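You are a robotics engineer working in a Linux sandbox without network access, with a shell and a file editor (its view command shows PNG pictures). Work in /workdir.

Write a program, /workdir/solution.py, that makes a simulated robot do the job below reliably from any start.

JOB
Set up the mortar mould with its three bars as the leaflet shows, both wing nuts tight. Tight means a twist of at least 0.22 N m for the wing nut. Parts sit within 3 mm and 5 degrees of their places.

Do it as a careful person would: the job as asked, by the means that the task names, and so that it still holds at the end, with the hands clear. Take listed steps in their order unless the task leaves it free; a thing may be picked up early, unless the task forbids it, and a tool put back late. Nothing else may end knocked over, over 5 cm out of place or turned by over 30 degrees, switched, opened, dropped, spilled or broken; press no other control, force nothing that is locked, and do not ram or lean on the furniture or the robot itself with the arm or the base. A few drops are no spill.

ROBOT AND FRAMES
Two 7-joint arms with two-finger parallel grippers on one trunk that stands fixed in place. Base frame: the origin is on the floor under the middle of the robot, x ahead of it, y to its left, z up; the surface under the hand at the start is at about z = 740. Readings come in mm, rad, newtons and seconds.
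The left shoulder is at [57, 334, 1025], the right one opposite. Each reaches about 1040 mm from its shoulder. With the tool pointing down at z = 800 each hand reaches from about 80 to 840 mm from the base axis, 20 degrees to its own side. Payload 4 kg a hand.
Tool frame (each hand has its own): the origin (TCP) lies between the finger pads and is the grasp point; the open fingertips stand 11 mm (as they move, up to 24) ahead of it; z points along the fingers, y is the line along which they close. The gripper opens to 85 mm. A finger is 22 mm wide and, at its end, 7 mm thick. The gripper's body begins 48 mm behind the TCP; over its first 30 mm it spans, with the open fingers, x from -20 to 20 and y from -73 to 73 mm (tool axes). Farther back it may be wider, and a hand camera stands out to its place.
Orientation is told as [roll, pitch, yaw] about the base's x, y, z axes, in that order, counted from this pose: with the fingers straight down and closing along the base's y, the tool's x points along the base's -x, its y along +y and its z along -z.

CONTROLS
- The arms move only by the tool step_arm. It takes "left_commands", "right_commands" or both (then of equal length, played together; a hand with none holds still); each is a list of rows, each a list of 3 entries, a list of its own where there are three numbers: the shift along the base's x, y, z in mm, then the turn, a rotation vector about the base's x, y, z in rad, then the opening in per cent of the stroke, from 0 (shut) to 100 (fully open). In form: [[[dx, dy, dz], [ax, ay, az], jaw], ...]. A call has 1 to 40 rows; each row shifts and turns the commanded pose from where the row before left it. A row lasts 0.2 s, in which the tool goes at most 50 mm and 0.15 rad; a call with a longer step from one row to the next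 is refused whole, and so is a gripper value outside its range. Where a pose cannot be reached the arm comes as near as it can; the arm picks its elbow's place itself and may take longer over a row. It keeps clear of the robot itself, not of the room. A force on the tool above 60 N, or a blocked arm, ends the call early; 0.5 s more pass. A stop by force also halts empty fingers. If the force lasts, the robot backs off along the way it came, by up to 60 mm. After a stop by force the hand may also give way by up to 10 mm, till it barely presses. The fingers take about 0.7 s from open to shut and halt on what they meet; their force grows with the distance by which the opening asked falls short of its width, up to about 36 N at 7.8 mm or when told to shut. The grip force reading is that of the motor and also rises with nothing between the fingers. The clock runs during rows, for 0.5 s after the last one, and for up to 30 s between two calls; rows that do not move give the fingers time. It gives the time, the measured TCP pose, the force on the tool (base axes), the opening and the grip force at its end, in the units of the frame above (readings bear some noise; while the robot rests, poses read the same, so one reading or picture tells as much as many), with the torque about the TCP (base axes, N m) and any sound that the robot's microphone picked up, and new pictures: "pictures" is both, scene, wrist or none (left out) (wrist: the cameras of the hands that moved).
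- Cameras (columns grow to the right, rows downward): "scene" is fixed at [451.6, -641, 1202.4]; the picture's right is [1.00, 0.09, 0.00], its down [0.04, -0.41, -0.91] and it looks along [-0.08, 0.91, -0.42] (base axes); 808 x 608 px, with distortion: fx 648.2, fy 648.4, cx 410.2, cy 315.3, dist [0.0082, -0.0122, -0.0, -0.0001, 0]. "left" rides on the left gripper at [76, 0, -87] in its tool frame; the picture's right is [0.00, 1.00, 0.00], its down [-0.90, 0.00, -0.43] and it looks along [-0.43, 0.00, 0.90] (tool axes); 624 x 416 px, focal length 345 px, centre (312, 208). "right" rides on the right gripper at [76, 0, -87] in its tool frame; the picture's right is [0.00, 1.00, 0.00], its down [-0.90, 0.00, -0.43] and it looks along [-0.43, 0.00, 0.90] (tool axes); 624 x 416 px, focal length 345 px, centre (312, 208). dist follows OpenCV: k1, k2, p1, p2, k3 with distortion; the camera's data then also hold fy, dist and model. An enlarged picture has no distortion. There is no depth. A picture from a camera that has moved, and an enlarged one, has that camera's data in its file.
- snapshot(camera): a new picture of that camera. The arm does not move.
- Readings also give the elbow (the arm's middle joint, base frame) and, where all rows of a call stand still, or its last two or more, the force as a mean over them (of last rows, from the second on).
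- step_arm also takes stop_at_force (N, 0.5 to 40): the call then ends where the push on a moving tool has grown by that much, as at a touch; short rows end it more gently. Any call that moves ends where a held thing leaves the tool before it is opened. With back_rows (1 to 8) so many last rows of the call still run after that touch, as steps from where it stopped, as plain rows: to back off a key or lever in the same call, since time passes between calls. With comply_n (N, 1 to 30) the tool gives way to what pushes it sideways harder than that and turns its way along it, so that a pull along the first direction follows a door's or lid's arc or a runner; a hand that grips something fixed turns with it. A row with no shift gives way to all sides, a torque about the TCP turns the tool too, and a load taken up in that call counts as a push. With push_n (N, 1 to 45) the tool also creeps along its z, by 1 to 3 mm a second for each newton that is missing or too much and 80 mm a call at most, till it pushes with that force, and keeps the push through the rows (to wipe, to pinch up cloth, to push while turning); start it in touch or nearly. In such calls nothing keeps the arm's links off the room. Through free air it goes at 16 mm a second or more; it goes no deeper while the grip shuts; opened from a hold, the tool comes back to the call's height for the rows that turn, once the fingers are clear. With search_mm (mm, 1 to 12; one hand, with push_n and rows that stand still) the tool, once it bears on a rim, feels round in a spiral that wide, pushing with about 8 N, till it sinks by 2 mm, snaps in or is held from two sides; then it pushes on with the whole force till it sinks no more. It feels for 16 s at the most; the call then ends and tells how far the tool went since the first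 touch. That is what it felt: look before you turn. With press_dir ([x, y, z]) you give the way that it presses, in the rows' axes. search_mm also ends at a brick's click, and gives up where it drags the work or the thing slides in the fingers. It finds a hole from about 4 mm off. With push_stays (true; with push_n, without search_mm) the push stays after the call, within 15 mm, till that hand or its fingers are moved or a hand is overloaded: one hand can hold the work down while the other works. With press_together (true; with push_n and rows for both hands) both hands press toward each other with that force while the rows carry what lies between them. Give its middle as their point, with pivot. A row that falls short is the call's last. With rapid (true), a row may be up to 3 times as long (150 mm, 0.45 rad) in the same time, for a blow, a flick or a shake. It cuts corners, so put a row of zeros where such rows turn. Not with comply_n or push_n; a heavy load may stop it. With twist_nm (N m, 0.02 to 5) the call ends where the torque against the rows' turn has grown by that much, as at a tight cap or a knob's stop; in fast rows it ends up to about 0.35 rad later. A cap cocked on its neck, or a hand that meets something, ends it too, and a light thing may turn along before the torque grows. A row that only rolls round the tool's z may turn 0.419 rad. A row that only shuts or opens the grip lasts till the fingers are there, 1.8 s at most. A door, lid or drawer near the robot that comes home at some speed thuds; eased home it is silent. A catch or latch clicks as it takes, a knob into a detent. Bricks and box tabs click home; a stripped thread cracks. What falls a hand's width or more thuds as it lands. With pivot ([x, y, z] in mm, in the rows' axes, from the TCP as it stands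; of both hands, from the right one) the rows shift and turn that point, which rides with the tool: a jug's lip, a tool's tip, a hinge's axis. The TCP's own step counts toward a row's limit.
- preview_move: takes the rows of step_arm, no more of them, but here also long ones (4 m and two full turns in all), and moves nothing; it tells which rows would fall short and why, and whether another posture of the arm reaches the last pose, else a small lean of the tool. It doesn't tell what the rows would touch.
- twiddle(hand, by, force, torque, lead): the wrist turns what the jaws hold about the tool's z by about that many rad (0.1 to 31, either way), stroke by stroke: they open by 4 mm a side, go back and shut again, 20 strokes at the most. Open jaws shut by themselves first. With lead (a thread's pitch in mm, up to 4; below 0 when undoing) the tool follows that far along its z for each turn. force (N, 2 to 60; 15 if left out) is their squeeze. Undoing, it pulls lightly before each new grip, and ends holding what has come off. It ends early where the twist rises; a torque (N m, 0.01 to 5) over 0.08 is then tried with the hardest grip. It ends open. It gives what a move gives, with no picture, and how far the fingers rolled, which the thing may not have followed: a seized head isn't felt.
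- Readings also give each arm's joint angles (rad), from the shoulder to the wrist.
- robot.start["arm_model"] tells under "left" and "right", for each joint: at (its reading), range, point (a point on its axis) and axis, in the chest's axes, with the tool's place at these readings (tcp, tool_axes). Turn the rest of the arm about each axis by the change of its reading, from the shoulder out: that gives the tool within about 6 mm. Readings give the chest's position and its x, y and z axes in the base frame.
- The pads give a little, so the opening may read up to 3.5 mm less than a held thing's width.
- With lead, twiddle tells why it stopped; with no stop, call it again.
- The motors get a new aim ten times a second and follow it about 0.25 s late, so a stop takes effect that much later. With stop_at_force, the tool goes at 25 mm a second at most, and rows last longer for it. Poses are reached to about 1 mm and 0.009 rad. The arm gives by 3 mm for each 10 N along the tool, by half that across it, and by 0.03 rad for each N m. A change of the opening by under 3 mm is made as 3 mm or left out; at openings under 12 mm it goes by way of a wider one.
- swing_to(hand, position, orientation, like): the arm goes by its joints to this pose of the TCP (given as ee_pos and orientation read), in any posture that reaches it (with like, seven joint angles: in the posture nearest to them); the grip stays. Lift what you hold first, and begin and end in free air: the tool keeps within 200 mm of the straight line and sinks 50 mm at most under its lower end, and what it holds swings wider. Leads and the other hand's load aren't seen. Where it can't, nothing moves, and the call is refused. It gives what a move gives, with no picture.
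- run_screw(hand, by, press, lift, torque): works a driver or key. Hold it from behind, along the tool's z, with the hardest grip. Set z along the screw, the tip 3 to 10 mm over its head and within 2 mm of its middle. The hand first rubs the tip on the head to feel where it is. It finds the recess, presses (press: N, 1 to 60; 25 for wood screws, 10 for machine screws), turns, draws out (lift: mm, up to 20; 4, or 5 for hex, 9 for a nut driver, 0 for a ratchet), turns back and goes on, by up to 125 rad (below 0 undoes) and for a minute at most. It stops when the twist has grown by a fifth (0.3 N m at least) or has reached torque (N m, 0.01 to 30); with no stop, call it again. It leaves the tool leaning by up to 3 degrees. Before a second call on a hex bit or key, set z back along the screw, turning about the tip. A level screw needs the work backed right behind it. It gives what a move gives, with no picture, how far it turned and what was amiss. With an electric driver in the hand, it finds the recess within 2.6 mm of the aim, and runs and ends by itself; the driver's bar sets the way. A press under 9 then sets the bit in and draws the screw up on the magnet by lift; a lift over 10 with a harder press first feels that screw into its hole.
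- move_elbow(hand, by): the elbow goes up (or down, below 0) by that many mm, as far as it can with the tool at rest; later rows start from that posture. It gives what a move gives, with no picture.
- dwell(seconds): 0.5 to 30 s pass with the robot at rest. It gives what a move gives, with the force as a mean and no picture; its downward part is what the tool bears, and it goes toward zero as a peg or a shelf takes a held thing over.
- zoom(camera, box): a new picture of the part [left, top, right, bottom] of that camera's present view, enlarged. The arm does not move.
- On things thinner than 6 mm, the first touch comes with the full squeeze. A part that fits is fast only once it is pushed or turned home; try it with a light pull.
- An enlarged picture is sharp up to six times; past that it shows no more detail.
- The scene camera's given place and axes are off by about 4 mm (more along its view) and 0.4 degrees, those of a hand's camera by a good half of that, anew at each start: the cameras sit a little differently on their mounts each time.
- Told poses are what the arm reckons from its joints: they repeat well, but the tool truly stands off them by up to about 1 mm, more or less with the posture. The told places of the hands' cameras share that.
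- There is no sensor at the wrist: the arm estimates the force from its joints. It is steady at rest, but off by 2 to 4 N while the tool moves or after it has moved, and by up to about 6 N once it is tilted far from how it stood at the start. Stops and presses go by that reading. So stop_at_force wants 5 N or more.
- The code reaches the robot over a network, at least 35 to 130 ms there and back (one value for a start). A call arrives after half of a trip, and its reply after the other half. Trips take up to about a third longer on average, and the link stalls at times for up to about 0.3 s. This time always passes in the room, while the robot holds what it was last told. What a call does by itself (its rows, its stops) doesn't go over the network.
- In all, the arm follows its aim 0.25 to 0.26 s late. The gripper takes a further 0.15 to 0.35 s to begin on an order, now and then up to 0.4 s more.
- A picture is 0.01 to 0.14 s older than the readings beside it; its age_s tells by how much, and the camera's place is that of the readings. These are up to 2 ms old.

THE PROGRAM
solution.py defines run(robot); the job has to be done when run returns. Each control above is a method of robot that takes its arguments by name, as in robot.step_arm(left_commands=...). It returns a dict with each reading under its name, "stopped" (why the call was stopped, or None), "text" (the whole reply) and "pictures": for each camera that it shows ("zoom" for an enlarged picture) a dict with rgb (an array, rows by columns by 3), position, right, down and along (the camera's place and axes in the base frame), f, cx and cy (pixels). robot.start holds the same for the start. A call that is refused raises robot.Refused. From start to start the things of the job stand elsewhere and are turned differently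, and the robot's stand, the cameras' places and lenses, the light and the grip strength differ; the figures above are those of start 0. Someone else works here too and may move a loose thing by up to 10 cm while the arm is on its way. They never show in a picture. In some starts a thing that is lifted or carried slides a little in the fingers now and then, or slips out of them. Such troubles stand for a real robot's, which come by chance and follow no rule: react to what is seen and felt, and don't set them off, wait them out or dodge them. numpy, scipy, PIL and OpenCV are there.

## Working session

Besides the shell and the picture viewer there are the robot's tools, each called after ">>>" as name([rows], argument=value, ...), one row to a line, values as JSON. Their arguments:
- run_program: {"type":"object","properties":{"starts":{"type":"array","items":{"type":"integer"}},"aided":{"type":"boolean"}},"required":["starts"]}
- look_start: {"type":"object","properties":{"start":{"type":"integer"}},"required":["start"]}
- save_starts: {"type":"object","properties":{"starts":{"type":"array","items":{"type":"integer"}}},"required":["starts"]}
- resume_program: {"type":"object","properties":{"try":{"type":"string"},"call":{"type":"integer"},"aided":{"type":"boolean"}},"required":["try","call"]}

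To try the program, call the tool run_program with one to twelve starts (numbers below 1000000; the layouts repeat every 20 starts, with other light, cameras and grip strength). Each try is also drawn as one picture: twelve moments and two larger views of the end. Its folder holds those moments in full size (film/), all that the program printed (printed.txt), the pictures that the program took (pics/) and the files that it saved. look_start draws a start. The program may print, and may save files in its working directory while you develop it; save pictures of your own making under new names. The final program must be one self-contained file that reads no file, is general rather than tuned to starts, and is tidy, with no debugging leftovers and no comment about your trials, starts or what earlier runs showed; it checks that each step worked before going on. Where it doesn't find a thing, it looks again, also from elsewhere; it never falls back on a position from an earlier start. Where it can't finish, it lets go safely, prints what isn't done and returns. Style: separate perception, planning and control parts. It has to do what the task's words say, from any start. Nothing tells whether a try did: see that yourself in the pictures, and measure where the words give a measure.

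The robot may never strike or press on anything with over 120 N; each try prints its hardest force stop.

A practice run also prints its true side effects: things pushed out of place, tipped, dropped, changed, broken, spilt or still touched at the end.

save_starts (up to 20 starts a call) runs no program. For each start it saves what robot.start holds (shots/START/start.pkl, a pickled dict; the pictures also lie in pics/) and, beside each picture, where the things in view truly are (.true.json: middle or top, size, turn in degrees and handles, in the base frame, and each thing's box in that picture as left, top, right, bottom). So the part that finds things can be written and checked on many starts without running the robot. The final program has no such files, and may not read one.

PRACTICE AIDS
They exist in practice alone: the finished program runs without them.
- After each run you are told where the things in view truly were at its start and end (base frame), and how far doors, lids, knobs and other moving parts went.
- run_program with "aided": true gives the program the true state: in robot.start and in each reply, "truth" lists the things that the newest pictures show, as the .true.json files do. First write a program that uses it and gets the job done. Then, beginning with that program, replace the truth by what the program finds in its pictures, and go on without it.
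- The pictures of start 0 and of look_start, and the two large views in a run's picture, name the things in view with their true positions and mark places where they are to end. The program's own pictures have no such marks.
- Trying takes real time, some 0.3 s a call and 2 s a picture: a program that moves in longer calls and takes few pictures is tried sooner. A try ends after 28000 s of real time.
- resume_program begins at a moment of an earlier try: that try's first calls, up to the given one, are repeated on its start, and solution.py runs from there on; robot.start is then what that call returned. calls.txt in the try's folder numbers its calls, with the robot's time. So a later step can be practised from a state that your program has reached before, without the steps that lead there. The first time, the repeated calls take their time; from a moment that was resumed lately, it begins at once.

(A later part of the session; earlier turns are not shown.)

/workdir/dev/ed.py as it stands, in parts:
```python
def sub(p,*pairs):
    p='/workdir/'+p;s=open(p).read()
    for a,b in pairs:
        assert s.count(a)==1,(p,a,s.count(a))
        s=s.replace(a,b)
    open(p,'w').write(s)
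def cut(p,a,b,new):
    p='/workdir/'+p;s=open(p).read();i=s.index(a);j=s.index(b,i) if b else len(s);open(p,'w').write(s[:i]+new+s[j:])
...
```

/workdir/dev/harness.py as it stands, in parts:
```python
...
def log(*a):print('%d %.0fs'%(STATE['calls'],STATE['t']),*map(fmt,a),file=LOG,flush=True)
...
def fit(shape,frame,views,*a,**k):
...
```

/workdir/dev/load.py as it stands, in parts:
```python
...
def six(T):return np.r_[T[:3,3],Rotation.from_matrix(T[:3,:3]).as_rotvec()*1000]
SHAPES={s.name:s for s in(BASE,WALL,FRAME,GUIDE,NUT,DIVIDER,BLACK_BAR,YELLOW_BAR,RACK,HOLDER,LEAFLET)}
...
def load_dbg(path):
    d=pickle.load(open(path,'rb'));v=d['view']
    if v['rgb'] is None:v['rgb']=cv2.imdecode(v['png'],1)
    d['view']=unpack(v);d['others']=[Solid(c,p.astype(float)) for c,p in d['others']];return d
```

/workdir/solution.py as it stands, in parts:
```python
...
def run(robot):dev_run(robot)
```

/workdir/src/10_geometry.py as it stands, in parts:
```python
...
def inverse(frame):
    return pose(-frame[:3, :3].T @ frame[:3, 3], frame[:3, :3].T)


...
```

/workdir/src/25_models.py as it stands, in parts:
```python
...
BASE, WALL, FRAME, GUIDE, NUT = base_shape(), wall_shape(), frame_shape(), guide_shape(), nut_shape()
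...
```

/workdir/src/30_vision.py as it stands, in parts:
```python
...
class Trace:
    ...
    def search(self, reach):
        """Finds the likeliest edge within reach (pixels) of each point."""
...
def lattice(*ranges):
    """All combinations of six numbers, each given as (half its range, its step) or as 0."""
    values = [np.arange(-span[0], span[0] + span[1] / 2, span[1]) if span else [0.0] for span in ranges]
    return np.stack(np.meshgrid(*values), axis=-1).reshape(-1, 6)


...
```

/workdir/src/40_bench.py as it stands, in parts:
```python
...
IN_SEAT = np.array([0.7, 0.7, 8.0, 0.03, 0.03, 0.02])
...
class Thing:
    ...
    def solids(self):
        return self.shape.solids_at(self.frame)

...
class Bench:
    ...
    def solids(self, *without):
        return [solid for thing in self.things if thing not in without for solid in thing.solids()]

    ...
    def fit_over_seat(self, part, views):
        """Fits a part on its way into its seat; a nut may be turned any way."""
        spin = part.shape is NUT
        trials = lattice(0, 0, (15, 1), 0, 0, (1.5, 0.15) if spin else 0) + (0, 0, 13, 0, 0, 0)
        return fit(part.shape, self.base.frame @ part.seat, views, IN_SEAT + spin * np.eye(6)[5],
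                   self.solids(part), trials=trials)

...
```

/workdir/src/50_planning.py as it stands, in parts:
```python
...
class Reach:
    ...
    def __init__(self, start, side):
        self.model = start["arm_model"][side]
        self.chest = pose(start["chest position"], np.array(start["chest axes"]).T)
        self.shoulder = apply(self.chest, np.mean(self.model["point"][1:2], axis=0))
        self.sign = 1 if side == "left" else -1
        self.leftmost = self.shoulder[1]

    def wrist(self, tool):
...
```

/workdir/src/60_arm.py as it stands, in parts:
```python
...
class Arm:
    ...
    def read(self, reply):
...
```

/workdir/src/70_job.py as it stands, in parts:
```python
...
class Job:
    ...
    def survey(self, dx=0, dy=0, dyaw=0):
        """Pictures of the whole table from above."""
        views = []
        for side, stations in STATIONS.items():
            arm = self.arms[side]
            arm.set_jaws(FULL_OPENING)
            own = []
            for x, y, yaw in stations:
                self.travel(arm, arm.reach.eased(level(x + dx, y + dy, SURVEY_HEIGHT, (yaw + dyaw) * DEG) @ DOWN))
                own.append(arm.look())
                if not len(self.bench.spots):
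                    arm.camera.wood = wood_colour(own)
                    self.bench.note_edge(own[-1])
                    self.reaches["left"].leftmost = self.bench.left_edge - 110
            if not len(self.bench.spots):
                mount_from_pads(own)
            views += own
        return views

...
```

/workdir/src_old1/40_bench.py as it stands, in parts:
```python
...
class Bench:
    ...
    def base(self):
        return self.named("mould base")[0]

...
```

```bash
cd /workdir; cat src/40_bench.py; cat dev/harness.py dev/ed.py dev/load.py; cat solution.py; cat lg
```

```text
# ======================================================================================
# Perception: what stands where
# ======================================================================================

ON_SIDE = turn(90 * DEG * X)
GREY, BRASS = ("grey",), ("brass",)
LYING_NUT = shift(0, 10.6, BOSS_RADIUS) @ ON_SIDE
LYING_DIVIDER = shift(-20, 0, 3.85) @ turn(90 * DEG * Y)
LYING_BAR = shift(-42, 0, 3.8) @ turn(85.5 * DEG * Y)
LYING_WALL = shift(0, 20, 6) @ ON_SIDE
LYING_GUIDE = shift(0, 6, 9) @ ON_SIDE

LAID_OUT = [
    Stance(BASE, ("grey", "red", "blue"), PLATE_TOP),
    Stance(WALL, GREY, 40.0),
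    Stance(FRAME, ("red",), 16.0),
    Stance(GUIDE, ("blue",), 12.0),
    Stance(RACK, ("grey", "brass"), 18.0),
    Stance(HOLDER, ("grey", "yellow"), 32.0),
    Stance(NUT, GREY, 9.0, 2 * np.pi, LYING_NUT, 2.0),
]
FALLEN = [
    Stance(WALL, GREY, 12.0, rest=LYING_WALL),
    Stance(GUIDE, ("blue",), 18.0, rest=LYING_GUIDE),
    Stance(DIVIDER, BRASS, 40.0, cell=2.0),
    Stance(DIVIDER, BRASS, 7.7, rest=LYING_DIVIDER, cell=2.0),
    Stance(NUT, GREY, 11.0, cell=2.0),
    Stance(BLACK_BAR, GREY, 8.0, 2 * np.pi, LYING_BAR, 2.0),
    Stance(YELLOW_BAR, ("grey", "yellow"), 8.0, 2 * np.pi, LYING_BAR, 2.0),
]
BOARD = BoardStance(LEAFLET, ("white",), 0.0, 2 * np.pi, cell=5.0)
KIT = [BASE, RACK, HOLDER, FRAME, GUIDE, YELLOW_BAR] + [WALL, NUT, BLACK_BAR] * 2 + [DIVIDER] * 4
SLOTS = {DIVIDER: (RACK, RACK_SLOTS), BLACK_BAR: (HOLDER, HOLDER_HOLES), YELLOW_BAR: (HOLDER, HOLDER_HOLES)}
WORK_AREA = ((180.0, -480.0), (950.0, 720.0))

# How far a thing may be from where it is thought to be: shifts and turns about x, y and z.
NEARBY = np.array([2.0, 2.0, 1.5, 0.002, 0.002, 0.02])
IN_SLOT = np.array([1.5, 1.5, 0.5, 0.02, 0.02, 0.03])
IN_SEAT = np.array([0.7, 0.7, 8.0, 0.03, 0.03, 0.02])
IN_HAND = np.array([4.0, 0.3, 4.0, 0.004, 0.1, 0.004])


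@dataclass(eq=False)
class Thing:
    """If it stands in a holder or in the mould, seat is its pose in that holder's frame."""
    shape: Shape
    frame: np.ndarray = None
    holder: "Thing" = None
    seat: np.ndarray = None

    @property
    def name(self):
        return self.shape.name

    def solids(self):
        return self.shape.solids_at(self.frame)

    def skin(self):
        return apply(self.frame, self.shape.skin)

    def middle(self):
        return self.skin().mean(axis=0)


def overlap(first, second):
    """Whether two things would take up the same room."""
    def inside(one, other):
        points = np.vstack([one.skin(), one.middle()])
        return any(solid.gap(points).min() < -2.0 for solid in other.solids())
    return inside(first, second) or inside(second, first)


def fit_either_way(shape, frame, *arguments, **options):
    """As fit; a wall, whose outline does not tell its grooved side, is also tried turned round."""
    frames = [frame, frame @ turn(np.pi * Z)] if shape is WALL else [frame]
    return max((fit(shape, frame, *arguments, **options) for frame in frames),
               key=lambda found: found.support)


def collar_match(thing, views):
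    """How well a bar's collar shows the colour of its kind, from 0 to 1; 1 for other things."""
    if thing.shape not in (BLACK_BAR, YELLOW_BAR):
        return 1.0
    collar = apply(thing.frame, [(0, 0, COLLAR_LOW + 6)])
    shares = [tint_share(view.colours(view.pixels(collar), view.tints), ("yellow", "brass")).item()
              for view in views if view.shows(collar)[0]]
    yellow = np.mean(shares) if shares else 0.5
    return yellow if thing.shape is YELLOW_BAR else 1 - yellow


class Bench:
    """The things on the table whose places are known, and those that have yet to be found."""

    SURE, GONE = 0.24, 0.3

    def __init__(self):
        self.table, self.left_edge, self.spots = 740.0, 440.0, np.zeros((0, 3))
        self.things, self.lost = [], [Thing(shape) for shape in KIT]
        self.base = self.lost[0]

    def loose(self, shape):
        return [thing for thing in self.things if thing.shape is shape and thing.holder is not self.base]

    def mould(self, shapes):
        """The base and the parts built in on it, as far as they are of these shapes."""
        return [thing for thing in self.things
                if thing.shape in shapes and self.base in (thing, thing.holder)]

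    def seated(self, shape, seat):
        """The part that is built in at the seat, if there is one."""
        return next((part for part in self.mould((shape,)) if distance(part.seat, seat) < 20), None)

    def solids(self, *without):
        return [solid for thing in self.things if thing not in without for solid in thing.solids()]

    def put(self, thing, frame, holder=None, seat=None):
        """Notes where a thing is; what stands in it goes along."""
        thing.frame, thing.holder, thing.seat = frame, holder, seat
        if thing in self.lost:
            self.lost.remove(thing)
            self.things.append(thing)
        for other in self.things:
            if other.holder is thing:
                other.frame = frame @ other.seat

    def forget(self, thing):
        if thing in self.things:
            self.things.remove(thing)
            self.lost.append(thing)

    def revise(self, views, area):
        """Forgets the things that the views show to be gone, and looks for all that are lost."""
        for thing in [thing for thing in self.things if not thing.holder and thing.shape in KIT]:
            found = fit(thing.shape, thing.frame, views, others=self.solids(thing))
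            if found.seen > len(thing.shape.edges) / 4 and found.support < self.GONE:
                self.forget(thing)
        self.accept(self.on_table(LAID_OUT, views, area))
        self.accept(self.in_slots(views))
        self.accept(self.in_seats(views))
        self.accept(self.on_table(FALLEN, views, area))

    def wanted(self, shape):
        return [thing for thing in self.lost if thing.shape is shape]

    def on_table(self, stances, views, area):
        """Likely places of lost things that rest in these stances, each with its merit."""
        for stance in stances:
            if self.wanted(stance.shape):
                for score, frame in candidates(stance, views, area, self.table, 8):
                    found = fit_either_way(stance.shape, frame, views)
                    seen = Thing(stance.shape, found.frame)
                    yield score * found.support * collar_match(seen, views), seen

    def in_slots(self, views):
        """Likely places of lost dividers and bars in their holders, each with its merit."""
        for shape, (kind, slots) in SLOTS.items():
            for holder, x in itertools.product(self.loose(kind) if self.wanted(shape) else (), slots):
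                seat = shift(x, 0, HOLDER_FLOOR)
                found = fit(shape, holder.frame @ seat, views, IN_SLOT, holder.solids())
                seen = Thing(shape, found.frame, holder, seat)
                yield found.support * collar_match(seen, views), seen

    def in_seats(self, views):
        """Lost parts that are seen in, or stuck over, the seats that they were meant for."""
        for part in self.lost:
            if part.holder is self.base and self.base in self.things:
                found = self.fit_over_seat(part, views)
                yield found.support, Thing(part.shape, found.frame, self.base, part.seat)

    def accept(self, sightings):
        """Takes the best sightings that get in nothing's way for the lost things."""
        for merit, seen in sorted(sightings, key=lambda pair: -pair[0]):
            wanted = self.wanted(seen.shape)
            others = [thing for thing in self.things if thing is not seen.holder and thing.holder not in self.lost]
            if merit > self.SURE and wanted and not any(overlap(seen, other) for other in others):
                self.put(wanted[0], seen.frame, seen.holder, seen.seat)

    def map_table(self, views):
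        """Notes the leaflet, which is in the hands' way, and the spots with bare wood round them."""
        score, frame = candidates(BOARD, views, WORK_AREA, self.table, 1)[0]
        if score > 0.4:
            self.things.append(Thing(LEAFLET, frame))
        grid = level_grid(WORK_AREA, self.table, 5.0)
        bare = ndimage.binary_closing(plan_view(views, grid, ("wood",))[..., 0] > 0.3)
        room = 5.0 * ndimage.distance_transform_edt(np.pad(bare, 1))[1:-1, 1:-1]
        self.spots = grid[::6, ::6][room[::6, ::6] > 45]

    def note_edge(self, view):
        """Notes how far to the left the table is seen to go; beyond it there may be anything."""
        grid = level_grid(((330, 300), (800, 900)), self.table, 5.0)
        wood = ndimage.binary_opening(plan_view([view], grid, ("wood",))[..., 0] > 0.5, np.ones((5, 9)))
        for y in grid[wood.any(axis=1), 0, 1]:
            if 0 < y - self.left_edge < 30:
                self.left_edge = y

    def follow(self, thing, view):
        """Measures a thing that is about to be picked up; tells whether it is still there."""
        found = fit_either_way(thing.shape, thing.frame, [view], IN_SLOT if thing.holder else NEARBY,
                               self.solids(thing), reaches=(6, 4, 2),
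                               trials=lattice((4.5, 1.5), (4.5, 1.5), 0, 0, 0, 0))
        if found.support < self.GONE:
            self.forget(thing)
            return False
        thing.frame = found.frame
        return True

    def follow_mould(self, shapes, view, spread=NEARBY):
        """Measures the mould by its parts of these shapes; tells whether it is still there."""
        parts, whole = self.mould(shapes), Shape("mould")
        for part in parts:
            whole.join(part.shape, pose() if part is self.base else part.seat)
        flat = level(*self.base.frame[:2, 3], self.table, yaw_of(self.base.frame))
        found = fit(whole, flat, [view], spread, self.solids(*parts), reaches=(6, 3, 2))
        if found.support < self.GONE:
            self.forget(self.base)
            return False
        self.put(self.base, found.frame)
        return True

    def follow_load(self, thing, expected, view):
        """Measures a thing that may have slid between the fingers; tells whether it is seen there."""
        near, far = (fit(thing.shape, expected, [view], IN_HAND, axes=view.tool @ shift(z=12),
                         reaches=(4, 3, 2), trials=trials)
                     for trials in (lattice((3, 0.5), 0, (2, 1), 0, (0.04, 0.02), 0),
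                                    lattice((8, 1), 0, (12, 1.5), 0, (0.24, 0.03), 0)))
        found = far if far.support > near.support + 0.08 else near
        thing.frame = found.frame if found.support >= self.GONE else expected
        return found.support >= self.GONE

    def fit_over_seat(self, part, views):
        """Fits a part on its way into its seat; a nut may be turned any way."""
        spin = part.shape is NUT
        trials = lattice(0, 0, (15, 1), 0, 0, (1.5, 0.15) if spin else 0) + (0, 0, 13, 0, 0, 0)
        return fit(part.shape, self.base.frame @ part.seat, views, IN_SEAT + spin * np.eye(6)[5],
                   self.solids(part), trials=trials)

    def above_seat(self, part, view):
        """How far a part stands above its seat; None if it is not seen there."""
        found = self.fit_over_seat(part, [view])
        if found.support < self.GONE:
            self.forget(part)
            return None
        part.frame = found.frame
        if part.shape is NUT:
            part.seat = level(*place_of(part.seat), yaw_of(inverse(self.base.frame) @ found.frame))
        return (part.skin() - apply(self.base.frame @ part.seat, part.shape.skin))[:, 2].max()
exec(open('/workdir/dev/load.py').read())
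import traceback,functools
LOG=open('log.txt','a');STATE={'calls':0,'t':0,'n':0,'depth':0,'keep':True}
def fmt(a):
    if isinstance(a,(float,np.floating)):return '%.2f'%a
    if isinstance(a,(Thing,Shape)):return a.name
    if isinstance(a,Arm):return a.side[0].upper()
    if isinstance(a,Step):return a.title
    if isinstance(a,np.ndarray) and a.shape==(4,4):return P(a)
    if isinstance(a,Grip):return 'grip'+P(a.hold)
    if isinstance(a,(list,tuple)) and a and isinstance(a[0],(Thing,Shape)):return '/'.join(x.name for x in a)
    return str(a)
def log(*a):print('%d %.0fs'%(STATE['calls'],STATE['t']),*map(fmt,a),file=LOG,flush=True)
def print_(*a,**k):
    if not k:log('PRINT',*a)
    _print(*a,**k)
import builtins;_print=builtins.print;print=print_
_fit=fit
def fit(shape,frame,views,*a,**k):
    f=_fit(shape,frame,views,*a,**k)
    if len(views)==1 and shape.name!='pads':
        fr=sys._getframe(1)
        while fr.f_code.co_name in('<genexpr>','fit_either_way','fit_over_seat'):fr=fr.f_back
        others=k.get('others',a[1] if len(a)>1 else ())
        STATE['n']+=1
        log('  #%d'%STATE['n'],fr.f_code.co_name,shape.name,'sup %.2f n%d'%(f.support,f.seen),np.round(six(inverse(frame)@f.frame),1))
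        if STATE['keep']:
            os.makedirs('dbg',exist_ok=True)
            cv2.imwrite('dbg/%03d.jpg'%STATE['n'],draw(views[0],[Trace(views[0],shape,f.frame,others).search(2)],1.5),[1,80])
            pickle.dump(dict(call=STATE['calls'],view={**pack(views[0]),'rgb':None,'png':cv2.imencode('.png',views[0].rgb.astype(np.uint8))[1]},shape=shape.name,frame=frame,result=f.frame,others=[(s.corners.astype('f4'),s.planes.astype('f4')) for s in others]),open('dbg/%03d.pkl'%STATE['n'],'wb'))
    return f
def wrap_method(cls,name,before=None,after=None):
    f=getattr(cls,name)
    def g(self,*a,**k):
        if before:before(self,*a,**k)
        t=time.process_time();out=f(self,*a,**k);STATE['dt']=time.process_time()-t
        if after:after(out,self,*a,**k)
        return out
    setattr(cls,name,g)
def state(arm):return 'F%s M%s op%.1f q7 %.2f'%(np.round(arm.force,1),np.round(arm.moment,2),arm.opening,arm.joints[6])
def keep_views(bench,views,area):
    STATE['rev']=STATE.get('rev',0)+1
    pickle.dump(dict(views=[pack(v) for v in views],area=area,bench=dump_bench(bench)),open('revise%d.pkl'%STATE['rev'],'wb'))
    log('revise%d'%STATE['rev'],'edge',bench.left_edge,len(views),'views; lost',[t.name for t in bench.lost] if len(bench.lost)<9 else 'all')
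_accept=Bench.accept
def accept(self,s):
    s=sorted(s,key=lambda p:-p[0]);before=list(self.lost);_accept(self,s)
    got=[t for t in before if t not in self.lost];used=[any(x.frame is t.frame for t in got) for m,x in s]
    if s:log('  accept','; '.join('%s %.2f %s'%(x.name,m,np.round(x.frame[:3,3]).astype(int) if len(before)<5 else '') for (m,x),u in zip(s,used) if u),'| rejected',' '.join('%s %.2f'%(x.name,m) for (m,x) in [p for p,u in zip(s,used) if not u][:3]))
Bench.accept=accept
wrap_method(Bench,'revise',keep_views,lambda o,b,*a:log('  revised in %.0fs; lost'%STATE['dt'],[t.name for t in b.lost]))
wrap_method(Bench,'above_seat',None,lambda o,b,t,*a:log('  above_seat',t,o))
wrap_method(Job,'plan',None,lambda o,j,*a:log('plan %.1fs'%STATE['dt'],*((o.thing,o.side,o.cost,o.grip,o.goal) if o else ('none',a[0]))))
wrap_method(Job,'pick',None,lambda o,j,arm,*a:log('picked',state(arm)))
wrap_method(Job,'insert',None,lambda o,j,arm,step,seat:log('inserted',np.round(six(inverse(j.bench.base.frame@seat)@arm.tool@inverse(arm.hold)),1),state(arm)))
wrap_method(Job,'carry_out',lambda j,step:(save(j,str([x is step for x in STEPS].index(True))),log('==',step)))
wrap_method(Arm,'roll',None,lambda o,arm,a,*r,**k:k and log('  roll',a,o,'z%.1f'%arm.tool[2,3],state(arm)))
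class Proxy:
    def __init__(s,r):s.r=r;s.start=r.start;s.Refused=r.Refused
    def __getattr__(s,n):
        f=getattr(s.r,n)
        def g(**k):
            STATE['calls']+=1;out=f(**k);STATE['t']=out.get('time',STATE['t']);STATE['last']=out
            side='left' if 'left_commands' in k else 'right'
            if out.get('stopped') or 'out of reach' in out.get('text',''):log('  !',n,out.get('stopped'),[l for l in out['text'].split('\n') if 'reach' in l],out.get(side+'_ee_pos'),out.get(side+'_ft_force'))
            if 'search_mm' in k:log('  search',[l for l in out['text'].split('\n') if not l.startswith(('left','right','chest','time'))],out[side+'_ee_pos'])
            if n=='move_elbow':log('  elbow',k,out[k['hand']+'_elbow'])
            STATE['elbow']=max(STATE.get('elbow',0),out.get('left_elbow',[0,0])[1])
            heard=[l for l in out.get('text','').split('\n') if 'sound' in l or 'heard' in l]
            if heard:log('  ~',heard)
            return out
        return g
def save(job,tag):
    d=dict(calls=STATE['calls'],start={k:v for k,v in job.start.items() if k!='truth'},bench=dump_bench(job.bench),measurer=job.measurer and job.measurer.side,
      arms={s:dict(aim=a.aim,jaw=a.jaw,lens=a.camera.lens,wood=a.camera.wood) for s,a in job.arms.items()})
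    d['start']['pictures']={c:{k:v for k,v in p.items() if k!='rgb'} for c,p in d['start']['pictures'].items()}
    pickle.dump(d,open(f'ck_{tag}.pkl','wb'))
def begin(robot,ck=None):
    r=Proxy(robot)
    if ck is None:
        job=Job(r);job.start=r.start;return job
    d=pickle.load(open(ck,'rb'));r.start=d['start'];job=Job(r);job.start=r.start;STATE['calls']=d['calls']
    job.bench=load_bench(d['bench']);job.measurer=job.arms.get(d['measurer']);job.reaches['left'].leftmost=job.bench.left_edge-110
    for s,a in job.arms.items():
        x=d['arms'][s];a.aim,a.jaw,a.camera.lens,a.camera.wood=x['aim'],x['jaw'],x['lens'],x['wood']
        a.rest(1)
    return job
def dev_run(robot,ck=None,first=0,last=99,prepare=None):
    try:
        job=begin(robot,ck);steps=list(STEPS)[first:last]
        if prepare:prepare(job)
        while steps and job.carry_out(steps[0]):steps.pop(0)
        job.withdraw()
        print("Not done: " + "; ".join(step.title for step in steps) if steps else "The mould is set up.")
        log('cpu',time.process_time(),'elbow y',STATE['elbow'],'edge',job.bench.left_edge)
    except Exception:log(traceback.format_exc());_print('CRASH')
def sub(p,*pairs):
    p='/workdir/'+p;s=open(p).read()
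    for a,b in pairs:
        assert s.count(a)==1,(p,a,s.count(a))
        s=s.replace(a,b)
    open(p,'w').write(s)
def cut(p,a,b,new):
    p='/workdir/'+p;s=open(p).read();i=s.index(a);j=s.index(b,i) if b else len(s);open(p,'w').write(s[:i]+new+s[j:])
B='src/40_bench.py';Pn='src/50_planning.py';A='src/60_arm.py';J='src/70_job.py';M='src/25_models.py';V='src/30_vision.py';S='src/35_search.py';H='dev/harness.py'
import glob as _g, pickle, sys, os, json, time
for _f in sorted(_g.glob('/workdir/src/[0-8]*.py')):exec(compile(open(_f).read(),_f,'exec'))
sys.path.insert(0,'/workdir/dev');from mont import mont
np.set_printoptions(precision=2,suppress=True,linewidth=170)
def draw(v,trs=(),s=1,solids=()):
    im=cv2.resize(v.rgb.astype(np.uint8)[:,:,::-1],None,fx=s,fy=s,interpolation=cv2.INTER_CUBIC)
    for so in solids:
        c=so.corners; loc=apply(inverse(v.frame),c)
        if (loc[:,2]<3).any():continue
        h=cv2.convexHull(np.round((v.pixels(c)+.5)*s).astype(np.int32));cv2.polylines(im,[h],True,(255,255,0),1)
    for t in trs:
        for p,q,w in zip(t.pixels,t.targets,t.weights):
            c=(0,255,0) if w>0 and np.linalg.norm(p-q)<1 else (0,0,255)
            cv2.circle(im,tuple(np.round(((p+.5)*s-.5)*16).astype(int)),int(11*max(1,s*.7)),c,-1,cv2.LINE_AA,4)
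    return im
def P(T):
    return '[%.1f %.1f %.1f | %s]'%(*T[:3,3],' '.join('%.1f'%a for a in Rotation.from_matrix(T[:3,:3]).as_euler('xyz')/DEG))
def pack(v):return dict(rgb=v.rgb.astype(np.uint8),f=v.focal,cx=v.centre[0]+.5,cy=v.centre[1]+.5,tool=v.tool,lens=inverse(v.tool)@v.frame,opening=v.opening,wood=v.camera.wood)
def unpack(d,cam=None):return View(d,d['tool'],cam or Camera(d['lens'],d.get('wood')),d['opening'])
def truth(s):
    th={}
    for c in('scene','left','right'):
        for t in json.load(open(f'/workdir/shots/{s%20}/pics/000_{c}.true.json'))['things']:
            th[(t['name'],tuple(t['centre']))]=t
    return list(th.values())

def load_survey(path):
    D=pickle.load(open(path,'rb'));V={}
    for side in D:
        cam=Camera(D[side][0]['lens']);V[side]=[unpack(d,cam) for d in D[side]];cam.wood=wood_colour(V[side])
    return V
def six(T):return np.r_[T[:3,3],Rotation.from_matrix(T[:3,:3]).as_rotvec()*1000]
SHAPES={s.name:s for s in(BASE,WALL,FRAME,GUIDE,NUT,DIVIDER,BLACK_BAR,YELLOW_BAR,RACK,HOLDER,LEAFLET)}
def dump_bench(b):
    T=b.things+b.lost
    return dict(table=b.table,spots=b.spots,edge=b.left_edge,n=len(b.things),things=[(t.name,t.frame,T.index(t.holder) if t.holder else None,t.seat) for t in T])
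def load_bench(d):
    b=Bench();b.table,b.spots,b.left_edge=d['table'],d['spots'],d.get('edge',600);T=[Thing(SHAPES[n],f,None,s) for n,f,h,s in d['things']]
    for t,x in zip(T,d['things']):t.holder=None if x[2] is None else T[x[2]]
    b.things,b.lost=T[:d['n']],T[d['n']:];b.base=[t for t in T if t.shape is BASE][0];return b
def load_dbg(path):
    d=pickle.load(open(path,'rb'));v=d['view']
    if v['rgb'] is None:v['rgb']=cv2.imdecode(v['png'],1)
    d['view']=unpack(v);d['others']=[Solid(c,p.astype(float)) for c,p in d['others']];return d
exec(open('/workdir/dev/harness.py').read())
def EXPERIMENT(job,arm):
    log(arm.text[:300])
    arm.rest(6);log('rest',state(arm))
    for k in range(4):
        arm.roll(0.04);arm.rest(6);log('more',state(arm),'yaw %.3f'%yaw_of(arm.tool))
    arm.work_jaws(30);arm.rest(6);log('open',state(arm),'yaw %.3f'%yaw_of(arm.tool))
    cv2.imwrite('nut%d.png'%STATE['calls'],draw(arm.look()))
def run(robot):dev_run(robot)
#!/bin/bash
d=${1:-$(ls -d /workdir/runs/* | tail -1)}
sed -e 's/stopped in row \([0-9]*\) ([a-z]* hand): the force on the tool changed by as much as was asked; the commanded pose now lies on the row.s line, as far along as the tool got/TOUCH@\1/' -e 's/np.float..//g' -e 's/  */ /g' $d/log.txt | grep -v '! step_arm TOUCH' | cut -c1-${W:-330}
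```

```bash
cd /workdir; ls runs; W=190 ./lg runs/021_start0 | grep -n -A40 '== the hopper' | head -75; echo; W=190 ./lg runs/021_start2 | grep -B14 -A6 search | head -50
```

```text
002_start0
003_start0
004_start0
005_start0
006_start0
007_start0
008_start0
009_start13
009_start17
009_start3
009_start6
010_start0
011_start0
012_start0
013_start0
014_start0
015_start0
016_start0
017_start0
018_start0
019_start0
019_start3
019_start6
020_start6
021_start0
021_start13
021_start2
021_start6
100:130 278s == the hopper frame
101-130 278s plan 0.2s hopper frame left 0.00 grip[0.0 0.0 24.0 | 180.0 0.0 180.0] 0
102-132 282s #66 follow hopper frame sup 0.88 n393 [-0.3 -0.2 0.9 -0. 0.9 -0.4]
103-134 285s #67 follow hopper frame sup 0.05 n376 [ 0.1 4.6 0.3 -0. 0. -0.4]
104-134 285s PRINT Setback with the hopper frame: the hopper frame is not where it was.
105-146 314s revise2 edge 730.00 3 views; lost ['hopper frame']
106-146 314s accept hopper frame 0.74 [538 559 739] | rejected hopper frame 0.18 hopper frame 0.04 hopper frame 0.03
107-146 314s revised in 1s; lost []
108-146 314s plan 0.2s hopper frame left 0.00 grip[0.0 0.0 24.0 | 180.0 0.0 180.0] 0
109-148 318s #68 follow hopper frame sup 0.89 n391 [-0. -0.1 0.3 -0.1 1.3 0.2]
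110-150 321s #69 follow hopper frame sup 0.89 n371 [ 0.2 0.1 0.3 -0.1 0.9 0.1]
111-153 327s picked F[ 0.7 0.5 -3.6] M[-0.04 0.06 -0.16] op56.0 q7 1.72
112-155 330s #70 follow_load hopper frame sup 0.92 n290 [ 0.1 -0. -0.1 -0.4 -1.3 -1.9]
113-155 330s #71 follow_load hopper frame sup 0.92 n290 [ 0.1 -0. -0.1 -0.4 -1.3 -1.9]
114-155 330s #72 follow_mould mould sup 0.83 n644 [-0.2 0.4 -0.4 0.1 0.1 4.9]
115-157 332s #73 follow_load hopper frame sup 0.95 n290 [-0. 0. 0. 0.8 0.5 -0.1]
116-157 332s #74 follow_load hopper frame sup 0.95 n290 [-0. 0. 0. 0.8 0.5 -0.1]
117-157 332s #75 follow_mould mould sup 0.81 n455 [ 0.2 -0.6 -0.9 0.1 0. -4.5]
118-158 338s inserted [-0.6 0.5 0.9 -1.8 -2.6 5.1] F[-0.1 0.9 -0.9] M[-0.14 -0.05 0.25] op56.0 q7 0.98
119-162 342s #76 follow_mould mould sup 0.78 n658 [-0.2 0.6 -0.5 -0.1 0.6 -0.4]
120-162 342s #77 above_seat hopper frame sup 0.74 n313 [-0.3 0.5 1.1 71.8 0.5 5.3]
121-162 342s above_seat hopper frame 3.15
122-162 342s PRINT Setback with the hopper frame: the hopper frame stands 3 mm above its seat.
123-165 348s plan 0.3s hopper frame left 0.00 grip[0.0 0.0 24.0 | 180.0 0.0 180.0] 0
124-167 354s #78 follow hopper frame sup 0.79 n285 [-0.4 0. -0.5 -0.1 0.3 -0.4]
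125-169 357s #79 follow hopper frame sup 0.69 n327 [ 0.3 -0.2 0.1 -0.1 0.7 -0.7]
126-172 362s picked F[ 0.7 -0.9 -3.1] M[ 0.04 0.02 -0.16] op56.4 q7 1.05
127-174 364s #80 follow_load hopper frame sup 0.62 n304 [-0.1 0. -1. -0.1 -0.6 -1.2]
128-174 364s #81 follow_load hopper frame sup 0.62 n304 [-0.1 0. -1. -0. -0. -1.1]
129-174 364s #82 follow_mould mould sup 0.75 n630 [ 0. -0.3 -0.5 0.2 0.1 2. ]
130-177 367s #83 follow_load hopper frame sup 0.61 n304 [-0.1 -0.1 0.4 -2.1 4.9 0.7]
131-177 367s #84 follow_load hopper frame sup 0.61 n304 [-0.1 -0.1 0.4 -2.1 4.9 0.7]
132-177 367s #85 follow_mould mould sup 0.82 n476 [-0. 0.2 -1. 0.2 0.2 0.2]
133-181 377s inserted [-0.1 -0.1 2.5 1.2 2.9 -0.6] F[ 2.6 0.7 -1.1] M[-0.19 0.02 0.24] op56.4 q7 1.00
134-185 381s #86 follow_mould mould sup 0.74 n659 [-0.4 -0.1 -0.4 0.4 1.2 -0.6]
135-185 381s #87 above_seat hopper frame sup 0.91 n381 [ 0.1 0. 0.3 -2. 2.5 1.3]
136-185 381s above_seat hopper frame 0.60
137-185 381s == the bar guide
138-185 381s plan 0.4s bar guide left 0.59 grip[-3.7 0.0 28.9 | 180.0 10.0 180.0] 0
139-187 384s #88 follow bar guide sup 0.89 n216 [-0.2 -0. 0.6 0. -0. 2.2]
140-189 387s #89 follow bar guide sup 0.92 n218 [ 0.1 0. 0. 0. 0.3 -0.4]

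88 216s #40 follow_mould mould sup 0.88 n717 [-0.1 0.2 -1.1 0.8 0.2 -1.1]
88 216s #41 above_seat divider sup 0.92 n38 [-0. -0. -9.3 -0.1 -0.9 0.9]
88 216s above_seat divider -9.26
88 216s == a divider in its grooves
88 216s plan 0.2s divider left 0.00 grip[0.0 0.0 51.5 | 180.0 0.0 -90.0] 0
90 220s #42 follow divider sup 0.75 n68 [ 1.5 0.4 0. -3.1 7.7 -11.9]
92 223s #43 follow divider sup 0.88 n82 [ 0.4 -0. -0.1 -0.6 -8.6 2.1]
95 229s picked F[-0.4 0.2 -0.4] M[-0.05 0.13 -0.12] op8.0 q7 -1.50
97 234s #44 follow_load divider sup 0.85 n64 [-0.1 0.1 -1.1 3.9 0.3 -0.5]
97 234s #45 follow_load divider sup 0.85 n62 [ -0.1 0. -1.2 -11. 0.1 -0.5]
97 234s #46 follow_mould mould sup 0.82 n831 [ 0.1 -0.2 -0.6 0.7 -0.1 1. ]
100 236s #47 follow_load divider sup 0.83 n62 [ -0. 0. -0.4 -18.1 -0.1 -0.3]
100 236s #48 follow_load divider sup 0.82 n62 [-0. 0.1 -0.2 -0.4 -0.3 -0. ]
100 236s #49 follow_mould mould sup 0.87 n637 [-0.1 -0.2 -1. -0.1 0.2 -1.2]
105 262s search ['the left tool went since the first touch: [0.3, 0.2, -0.5]'] [489.4, 137.3, 803.3]
105 262s inserted [ -0.1 -0.3 -1.5 -5.9 4. -13.8] F[-4.7 3. 7.5] M[-0.09 0.05 0.09] op8.0 q7 -0.19
109 267s #50 follow_mould mould sup 0.81 n882 [ 0.1 0. -0.7 1.3 1. 0.6]
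109 267s #51 above_seat divider sup 0.84 n38 [ 0. -0. -6. 0.3 3.2 -3.7]
109 267s above_seat divider -5.99
109 267s == a divider in its grooves
109 267s plan 0.1s divider left 0.00 grip[0.0 0.0 51.5 | 180.0 0.0 -90.0] 0
```

```bash
cd /workdir; python3 -c "
import cv2,numpy as np
a=cv2.imread('runs/021_start0/dbg/077.jpg');b=cv2.imread('runs/021_start13/dbg/075.jpg')
cv2.imwrite('/tmp/a.png',np.hstack([a,b]))"; W=170 ./lg runs/021_start13 | grep -A45 '== the hopper' | tail -32; grep -h above_seat runs/021*/log.txt | grep '#' | cut -d' ' -f5- | cut -c1-100
```

```text
151 315s #75 above_seat hopper frame sup 0.67 n386 [ 0. -0.2 3.1 -2.1 23.9 -3.9]
151 315s above_seat hopper frame 6.06
151 315s PRINT Setback with the hopper frame: the hopper frame stands 6 mm above its seat.
154 320s plan 0.3s hopper frame left 0.00 grip[0.0 0.0 24.0 | 180.0 0.0 180.0] 0
156 327s #76 follow hopper frame sup 0.67 n387 [ 0.3 0. 0.2 -0.1 -0.2 -0.3]
158 330s #77 follow hopper frame sup 0.69 n358 [-0.1 -0.1 -1.7 0.1 -0.6 0.9]
161 336s picked F[-0.2 -0.2 -3.8] M[0.02 0.06 0.03] op55.9 q7 1.02
163 338s #78 follow_load hopper frame sup 0.93 n282 [ 0.5 -0. -1.2 0.9 -26.4 4.1]
163 338s #79 follow_load hopper frame sup 0.93 n282 [ 0.5 -0. -1.2 1. -26.4 4.2]
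163 338s #80 follow_mould mould sup 0.72 n642 [ 0.3 -0. 0.2 0.1 0.2 -0.3]
165 340s #81 follow_load hopper frame sup 0.94 n282 [-0. 0. 0.1 2.1 0.9 0.5]
165 340s #82 follow_load hopper frame sup 0.94 n282 [-0. 0. 0.1 2.1 0.9 0.5]
165 340s #83 follow_mould mould sup 0.69 n468 [ 0.2 -0.2 -0.9 0.1 -0.1 1.9]
168 348s inserted [ 0.1 0.2 0.6 -0.7 -1.9 -0.2] F[ 0.2 0. -2. ] M[0.13 0.19 0.11] op55.9 q7 1.01
172 352s #84 follow_mould mould sup 0.66 n670 [-0.1 0.4 -0.4 1.6 0.3 -0.8]
172 352s #85 above_seat hopper frame sup 0.87 n387 [ 0.6 -0.2 0.2 1.6 -0.9 0.1]
172 352s above_seat hopper frame 0.30
172 352s == the bar guide
172 352s plan 0.4s bar guide left 0.61 grip[-3.7 0.0 28.9 | 180.0 10.0 180.0] 0
174 356s #86 follow bar guide sup 0.91 n216 [ 1.7 -1. 1.1 0. -0.2 7.5]
176 359s #87 follow bar guide sup 0.87 n218 [-0.1 0.2 -0.3 -0. -0.3 0.2]
179 364s picked F[ 0.7 -0.1 -2.6] M[0.03 0.2 0.18] op17.9 q7 0.13
181 368s #88 follow_load bar guide sup 0.80 n162 [-0.4 0.1 1. 0. -1. 0. ]
181 368s #89 follow_load bar guide sup 0.80 n162 [-0.4 0. 1. 0. -1.1 -0. ]
181 368s #90 follow_mould mould sup 0.88 n336 [ 0.5 -0.2 -0.5 0.6 -0. 0.7]
183 369s #91 follow_load bar guide sup 0.80 n168 [ 0.3 -0. -0.2 -0.1 0.8 0. ]
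183 369s #92 follow_load bar guide sup 0.81 n168 [ 0.3 -0. -0.2 -0.1 0.8 0.1]
183 369s #93 follow_mould mould sup 0.83 n313 [-0. 0.2 -0.5 0.5 -0.1 -0.1]
186 376s inserted [-0.7 -0.4 0.9 3.4 5.4 1.6] F[-0.9 -0.9 1.3] M[0.18 0.01 0.15] op17.9 q7 0.85
190 381s #94 follow_mould mould sup 0.86 n465 [ 0.1 -0.1 -0.7 2.4 0.1 0.5]
190 381s #95 above_seat bar guide sup 0.89 n206 [-0.9 0.2 1.5 -1.4 4.1 0.7]
190 381s above_seat bar guide 2.02
#13 above_seat wall sup 0.91 n259 [-0.1 -0.   1.1 -3.4  6.2 -0.8]
#25 above_seat wall sup 0.90 n258 [-0.3 -0.   1.6 -5.7 11.7  0.3]
#35 above_seat divider sup 0.94 n38 [-0.   0.  -7.  -0.5 -0.8 -1.5]
#45 above_seat divider sup 0.93 n38 [-0.   0.  -9.6  0.1 -0.8  1.8]
#55 above_seat divider sup 0.95 n38 [ 0.   0.  -6.5  0.6  0.5 -1.4]
#65 above_seat divider sup 0.94 n36 [ 0.1  0.  -8.7 -0.3  7.4 -4.9]
#77 above_seat hopper frame sup 0.74 n313 [-0.3  0.5  1.1 71.8  0.5  5.3]
#87 above_seat hopper frame sup 0.91 n381 [ 0.1  0.   0.3 -2.   2.5  1.3]
#97 above_seat bar guide sup 0.92 n208 [-0.7 -0.1  1.5  2.4  7.1 -3.7]
#13 above_seat wall sup 0.85 n266 [ -0.1   0.1   0.9  -8.3 -10.3   1.4]
#25 above_seat wall sup 0.90 n264 [ 0.7 -0.1  0.5  1.9  2.2  0.9]
#35 above_seat divider sup 0.93 n40 [ 0.  -0.  -2.9  0.4  2.6  4.2]
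#45 above_seat divider sup 0.95 n40 [ 0.  -0.  -5.1 -0.2  2.1 -4.3]
#55 above_seat divider sup 0.97 n38 [-0.1 -0.  -6.3 -0.  -4.2 -3.9]
#65 above_seat divider sup 0.97 n40 [ 0.  -0.  -4.5  0.8  3.2 -0.6]
#75 above_seat hopper frame sup 0.67 n386 [ 0.  -0.2  3.1 -2.1 23.9 -3.9]
#85 above_seat hopper frame sup 0.87 n387 [ 0.6 -0.2  0.2  1.6 -0.9  0.1]
#95 above_seat bar guide sup 0.89 n206 [-0.9  0.2  1.5 -1.4  4.1  0.7]
#13 above_seat wall sup 0.89 n265 [-0.5  0.1 -0.2 -6.6 -2.   0.9]
#31 above_seat wall sup 0.93 n237 [ 0.3 -0.  -0.5  5.7  8.3  0.9]
#41 above_seat divider sup 0.92 n38 [-0.  -0.  -9.3 -0.1 -0.9  0.9]
#51 above_seat divider sup 0.84 n38 [ 0.  -0.  -6.   0.3  3.2 -3.7]
#61 above_seat divider sup 0.87 n38 [ 0.  -0.  -9.5 -0.4  0.9  2.8]
#71 above_seat divider sup 0.93 n38 [ -0.1  -0.  -10.   -0.2  -5.9   2.3]
#81 above_seat hopper frame sup 0.95 n282 [ 0.6  0.  -0.4 -2.5  2.1  0.6]
```

View /tmp/a.png

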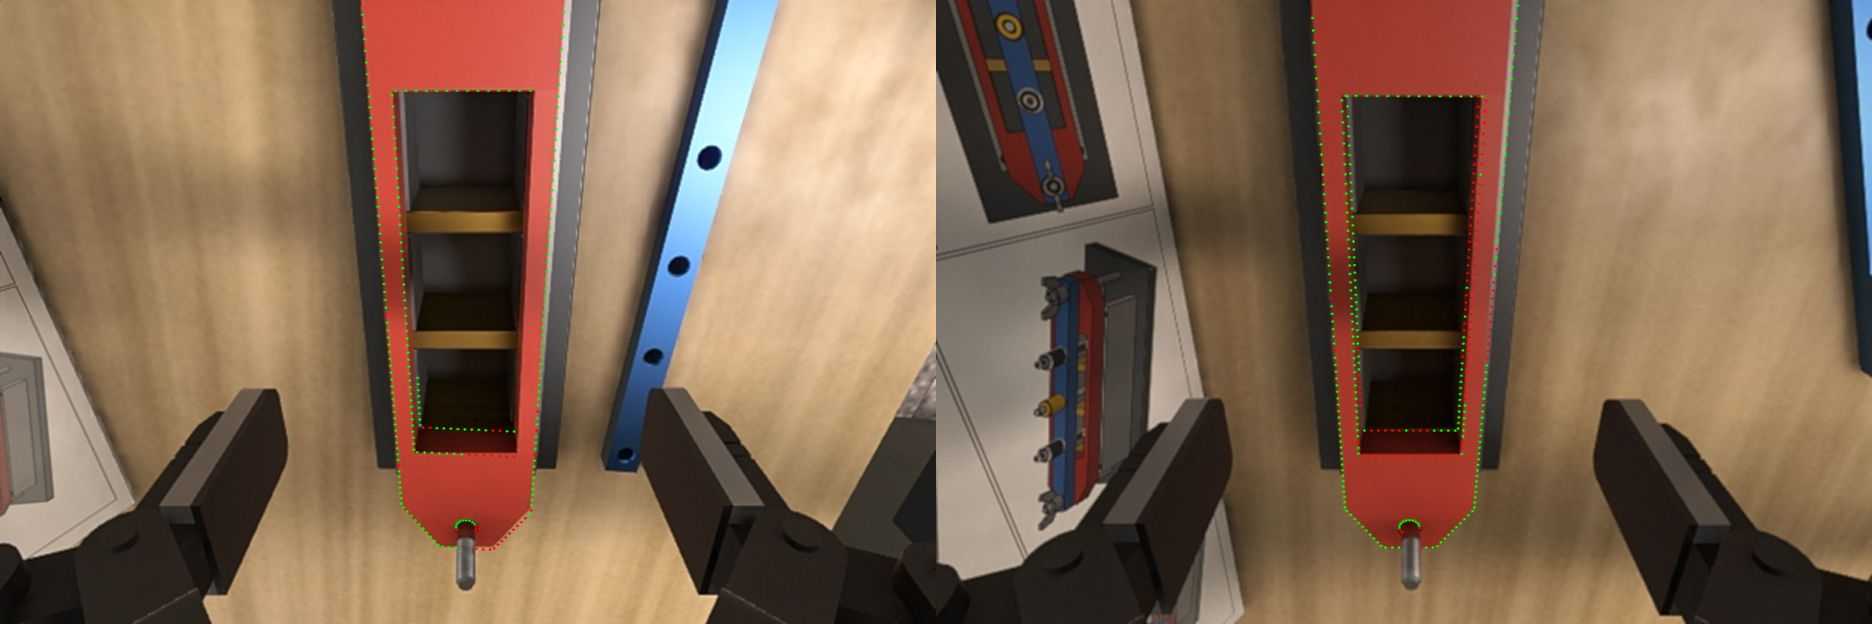

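```bash
cd /workdir; python3 - <<'E'
exec(open('dev/ed.py').read())
sub(Pn,("        self.leftmost = self.shoulder[1]\n","        self.leftmost = abs(self.shoulder[1])\n"))
sub(J,("""                    self.reaches["left"].leftmost = self.bench.left_edge - 110
""","""                    for reach in self.reaches.values():
                        reach.leftmost = self.bench.left_edge - 110
"""))
sub(H,("job.reaches['left'].leftmost=job.bench.left_edge-110","job.reaches['left'].leftmost=job.reaches['right'].leftmost=job.bench.left_edge-110"))
cut(B,"    def fit_over_seat","    def above_seat",'''    def fit_over_seat(self, part, views):
        """Fits a part that is in its seat, or stuck on the way there; a nut may be turned any way."""
        spin = (1.5, 0.15) if part.shape is NUT else 0
        home, stuck = (fit(part.shape, self.base.frame @ part.seat, views, spread + bool(spin) * np.eye(6)[5],
                           self.solids(part), trials=lattice(0, 0, (rise, 1), 0, 0, spin) + rise * np.eye(6)[2])
                       for spread, rise in ((IN_SEAT, 0), (OVER_SEAT, 15)))
        return stuck if stuck.support > home.support + 0.05 else home

''')
sub(B,("IN_SEAT = np.array([0.7, 0.7, 8.0, 0.03, 0.03, 0.02])\n","IN_SEAT = np.array([0.7, 0.7, 0.7, 0.003, 0.003, 0.02])\nOVER_SEAT = np.array([0.7, 0.7, 8.0, 0.03, 0.03, 0.02])\n"))
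E
cat > /tmp/t1.py <<'E'
exec(open('/workdir/dev/load.py').read())
import re
for run in('021_start0','021_start13','021_start2'):
    for l in open(f'/workdir/runs/{run}/log.txt'):
        m=re.search(r'#(\d+) above_seat',l)
        if not m:continue
        d=load_dbg(f'/workdir/runs/{run}/dbg/%03d.pkl'%int(m[1]));sh=SHAPES[d['shape']]
        out=[]
        for spread,rise in((IN_SEAT,0),(OVER_SEAT,15)):
            f=fit(sh,d['frame'],[d['view']],spread,d['others'],trials=lattice(0,0,(rise,1),0,0,0)+rise*np.eye(6)[2])
            out.append('%.2f n%d %s'%(f.support,f.seen,np.round(six(inverse(d['frame'])@f.frame),1)))
        print(run[4:],m[1],sh.name,*out)
E
python3 /tmp/t1.py | sed 's/  */ /g'
```

```text
start0 13 wall 0.91 n260 [ 0.2 0.1 0.5 -0.1 0.2 -0.7] 0.91 n259 [-0.1 -0. 1.1 -3.4 6.2 -0.8]
start0 25 wall 0.90 n263 [ 0.4 0.2 0.4 -0.2 0.7 0.5] 0.90 n258 [-0.3 -0. 1.6 -5.7 11.7 0.3]
start0 35 divider 0.80 n54 [-0.2 -0.2 -0. 0.3 -0.1 9.2] 0.80 n54 [-0.1 0.1 1.3 -8.8 -4.1 8.4]
start0 45 divider 0.75 n54 [ -0.3 -0.4 -0.3 0.3 -0.2 -17.3] 0.74 n54 [ -0.1 -0.1 1.4 17. -6.4 -15.2]
start0 55 divider 0.84 n42 [ 0.1 -0. -0.1 -0. 0.1 3.7] 0.96 n40 [-0. 0. -7.3 0.9 -0.1 -2.8]
start0 65 divider 0.74 n40 [ 0.2 0. -0.1 0. 0.1 9. ] 0.76 n54 [ 0. -0.1 1.5 21. 2.8 16. ]
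start0 77 hopper frame 0.92 n385 [-0.3 -0.4 0.4 0.1 0.6 4.4] 0.74 n313 [-0.3 0.5 1.1 71.8 0.5 5.3]
start0 87 hopper frame 0.91 n380 [ 0.2 0. 0.2 -0.3 1.1 1.3] 0.91 n381 [ 0.1 0. 0.3 -2. 2.5 1.3]
start0 97 bar guide 0.90 n208 [-0.2 -0.1 0.4 0. 0.2 -3.7] 0.92 n208 [-0.7 -0.1 1.5 2.4 7.1 -3.7]
start13 13 wall 0.84 n268 [-0.2 0.4 0.4 -0.3 -0.6 1.5] 0.85 n266 [ -0.1 0.1 0.9 -8.3 -10.3 1.4]
start13 25 wall 0.90 n264 [ 0.7 -0.2 0.4 0.1 0.1 0.9] 0.90 n264 [ 0.7 -0.1 0.5 1.9 2.2 0.9]
start13 35 divider 0.88 n54 [ 0.1 -0.3 -0.2 0.2 0.1 3.2] 0.87 n54 [ 0. 0.2 1.1 -8.7 1.4 5.1]
start13 45 divider 0.87 n42 [ 0.2 -0. -0.1 -0. 0.1 2.4] 0.85 n54 [ 0.1 0.1 1.1 2.1 3.4 -6.5]
start13 55 divider 0.86 n42 [-0.2 0. -0.1 -0. -0.1 -4.2] 0.81 n54 [-0. 0.1 1. 6.1 -3. 3.5]
start13 65 divider 0.90 n54 [ 0.2 -0.4 -0.2 0.4 0.2 2.5] 0.89 n54 [ 0.1 0.1 1.5 -1.4 4.9 5. ]
start13 75 hopper frame 0.89 n386 [ 0.6 -0.6 0.3 0.4 0.1 0.5] 0.67 n386 [ 0. -0.2 3.1 -2.1 23.9 -3.9]
start13 85 hopper frame 0.86 n387 [ 0.6 -0.2 0.2 0.2 -0.6 0.1] 0.87 n387 [ 0.6 -0.2 0.2 1.6 -0.9 0.1]
start13 95 bar guide 0.87 n207 [-0.5 0.2 0.5 -0. -0.6 0.6] 0.89 n206 [-0.9 0.2 1.5 -1.4 4.1 0.7]
start2 13 wall 0.89 n267 [-0.5 0.3 -0.1 -0.3 -0.2 0.8] 0.89 n264 [-0.5 0.1 -0.3 -6.5 -2.5 0.9]
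start2 31 wall 0.93 n237 [ 0.5 -0.3 -0.1 0.2 0.2 0.9] 0.93 n237 [ 0.3 -0. -0.5 5.7 8.3 0.9]
start2 41 divider 0.76 n54 [ 0.1 0.3 0.2 -0.1 0.1 6.7] 0.75 n54 [ 0. 0. 0.9 -1.4 2.1 6.7]
start2 51 divider 0.72 n54 [ 0.2 0. -0. 0. 0.2 5. ] 0.73 n54 [ 0.1 -0.1 2.2 24.6 4.7 6.2]
start2 61 divider 0.78 n54 [-0.1 -0.2 -0.1 0.2 -0. -2.8] 0.66 n54 [ 0.1 -0.2 3.2 28.3 8.9 12.1]
start2 71 divider 0.66 n40 [-0.1 -0. -0. 0. -0.1 4.7] 0.70 n54 [-0. -0. 2. 9. -2.3 3.3]
start2 81 hopper frame 0.95 n282 [ 0.6 0. -0.4 -0.1 1.3 0.6] 0.95 n282 [ 0.6 0. -0.4 -2.5 2.1 0.6]
```

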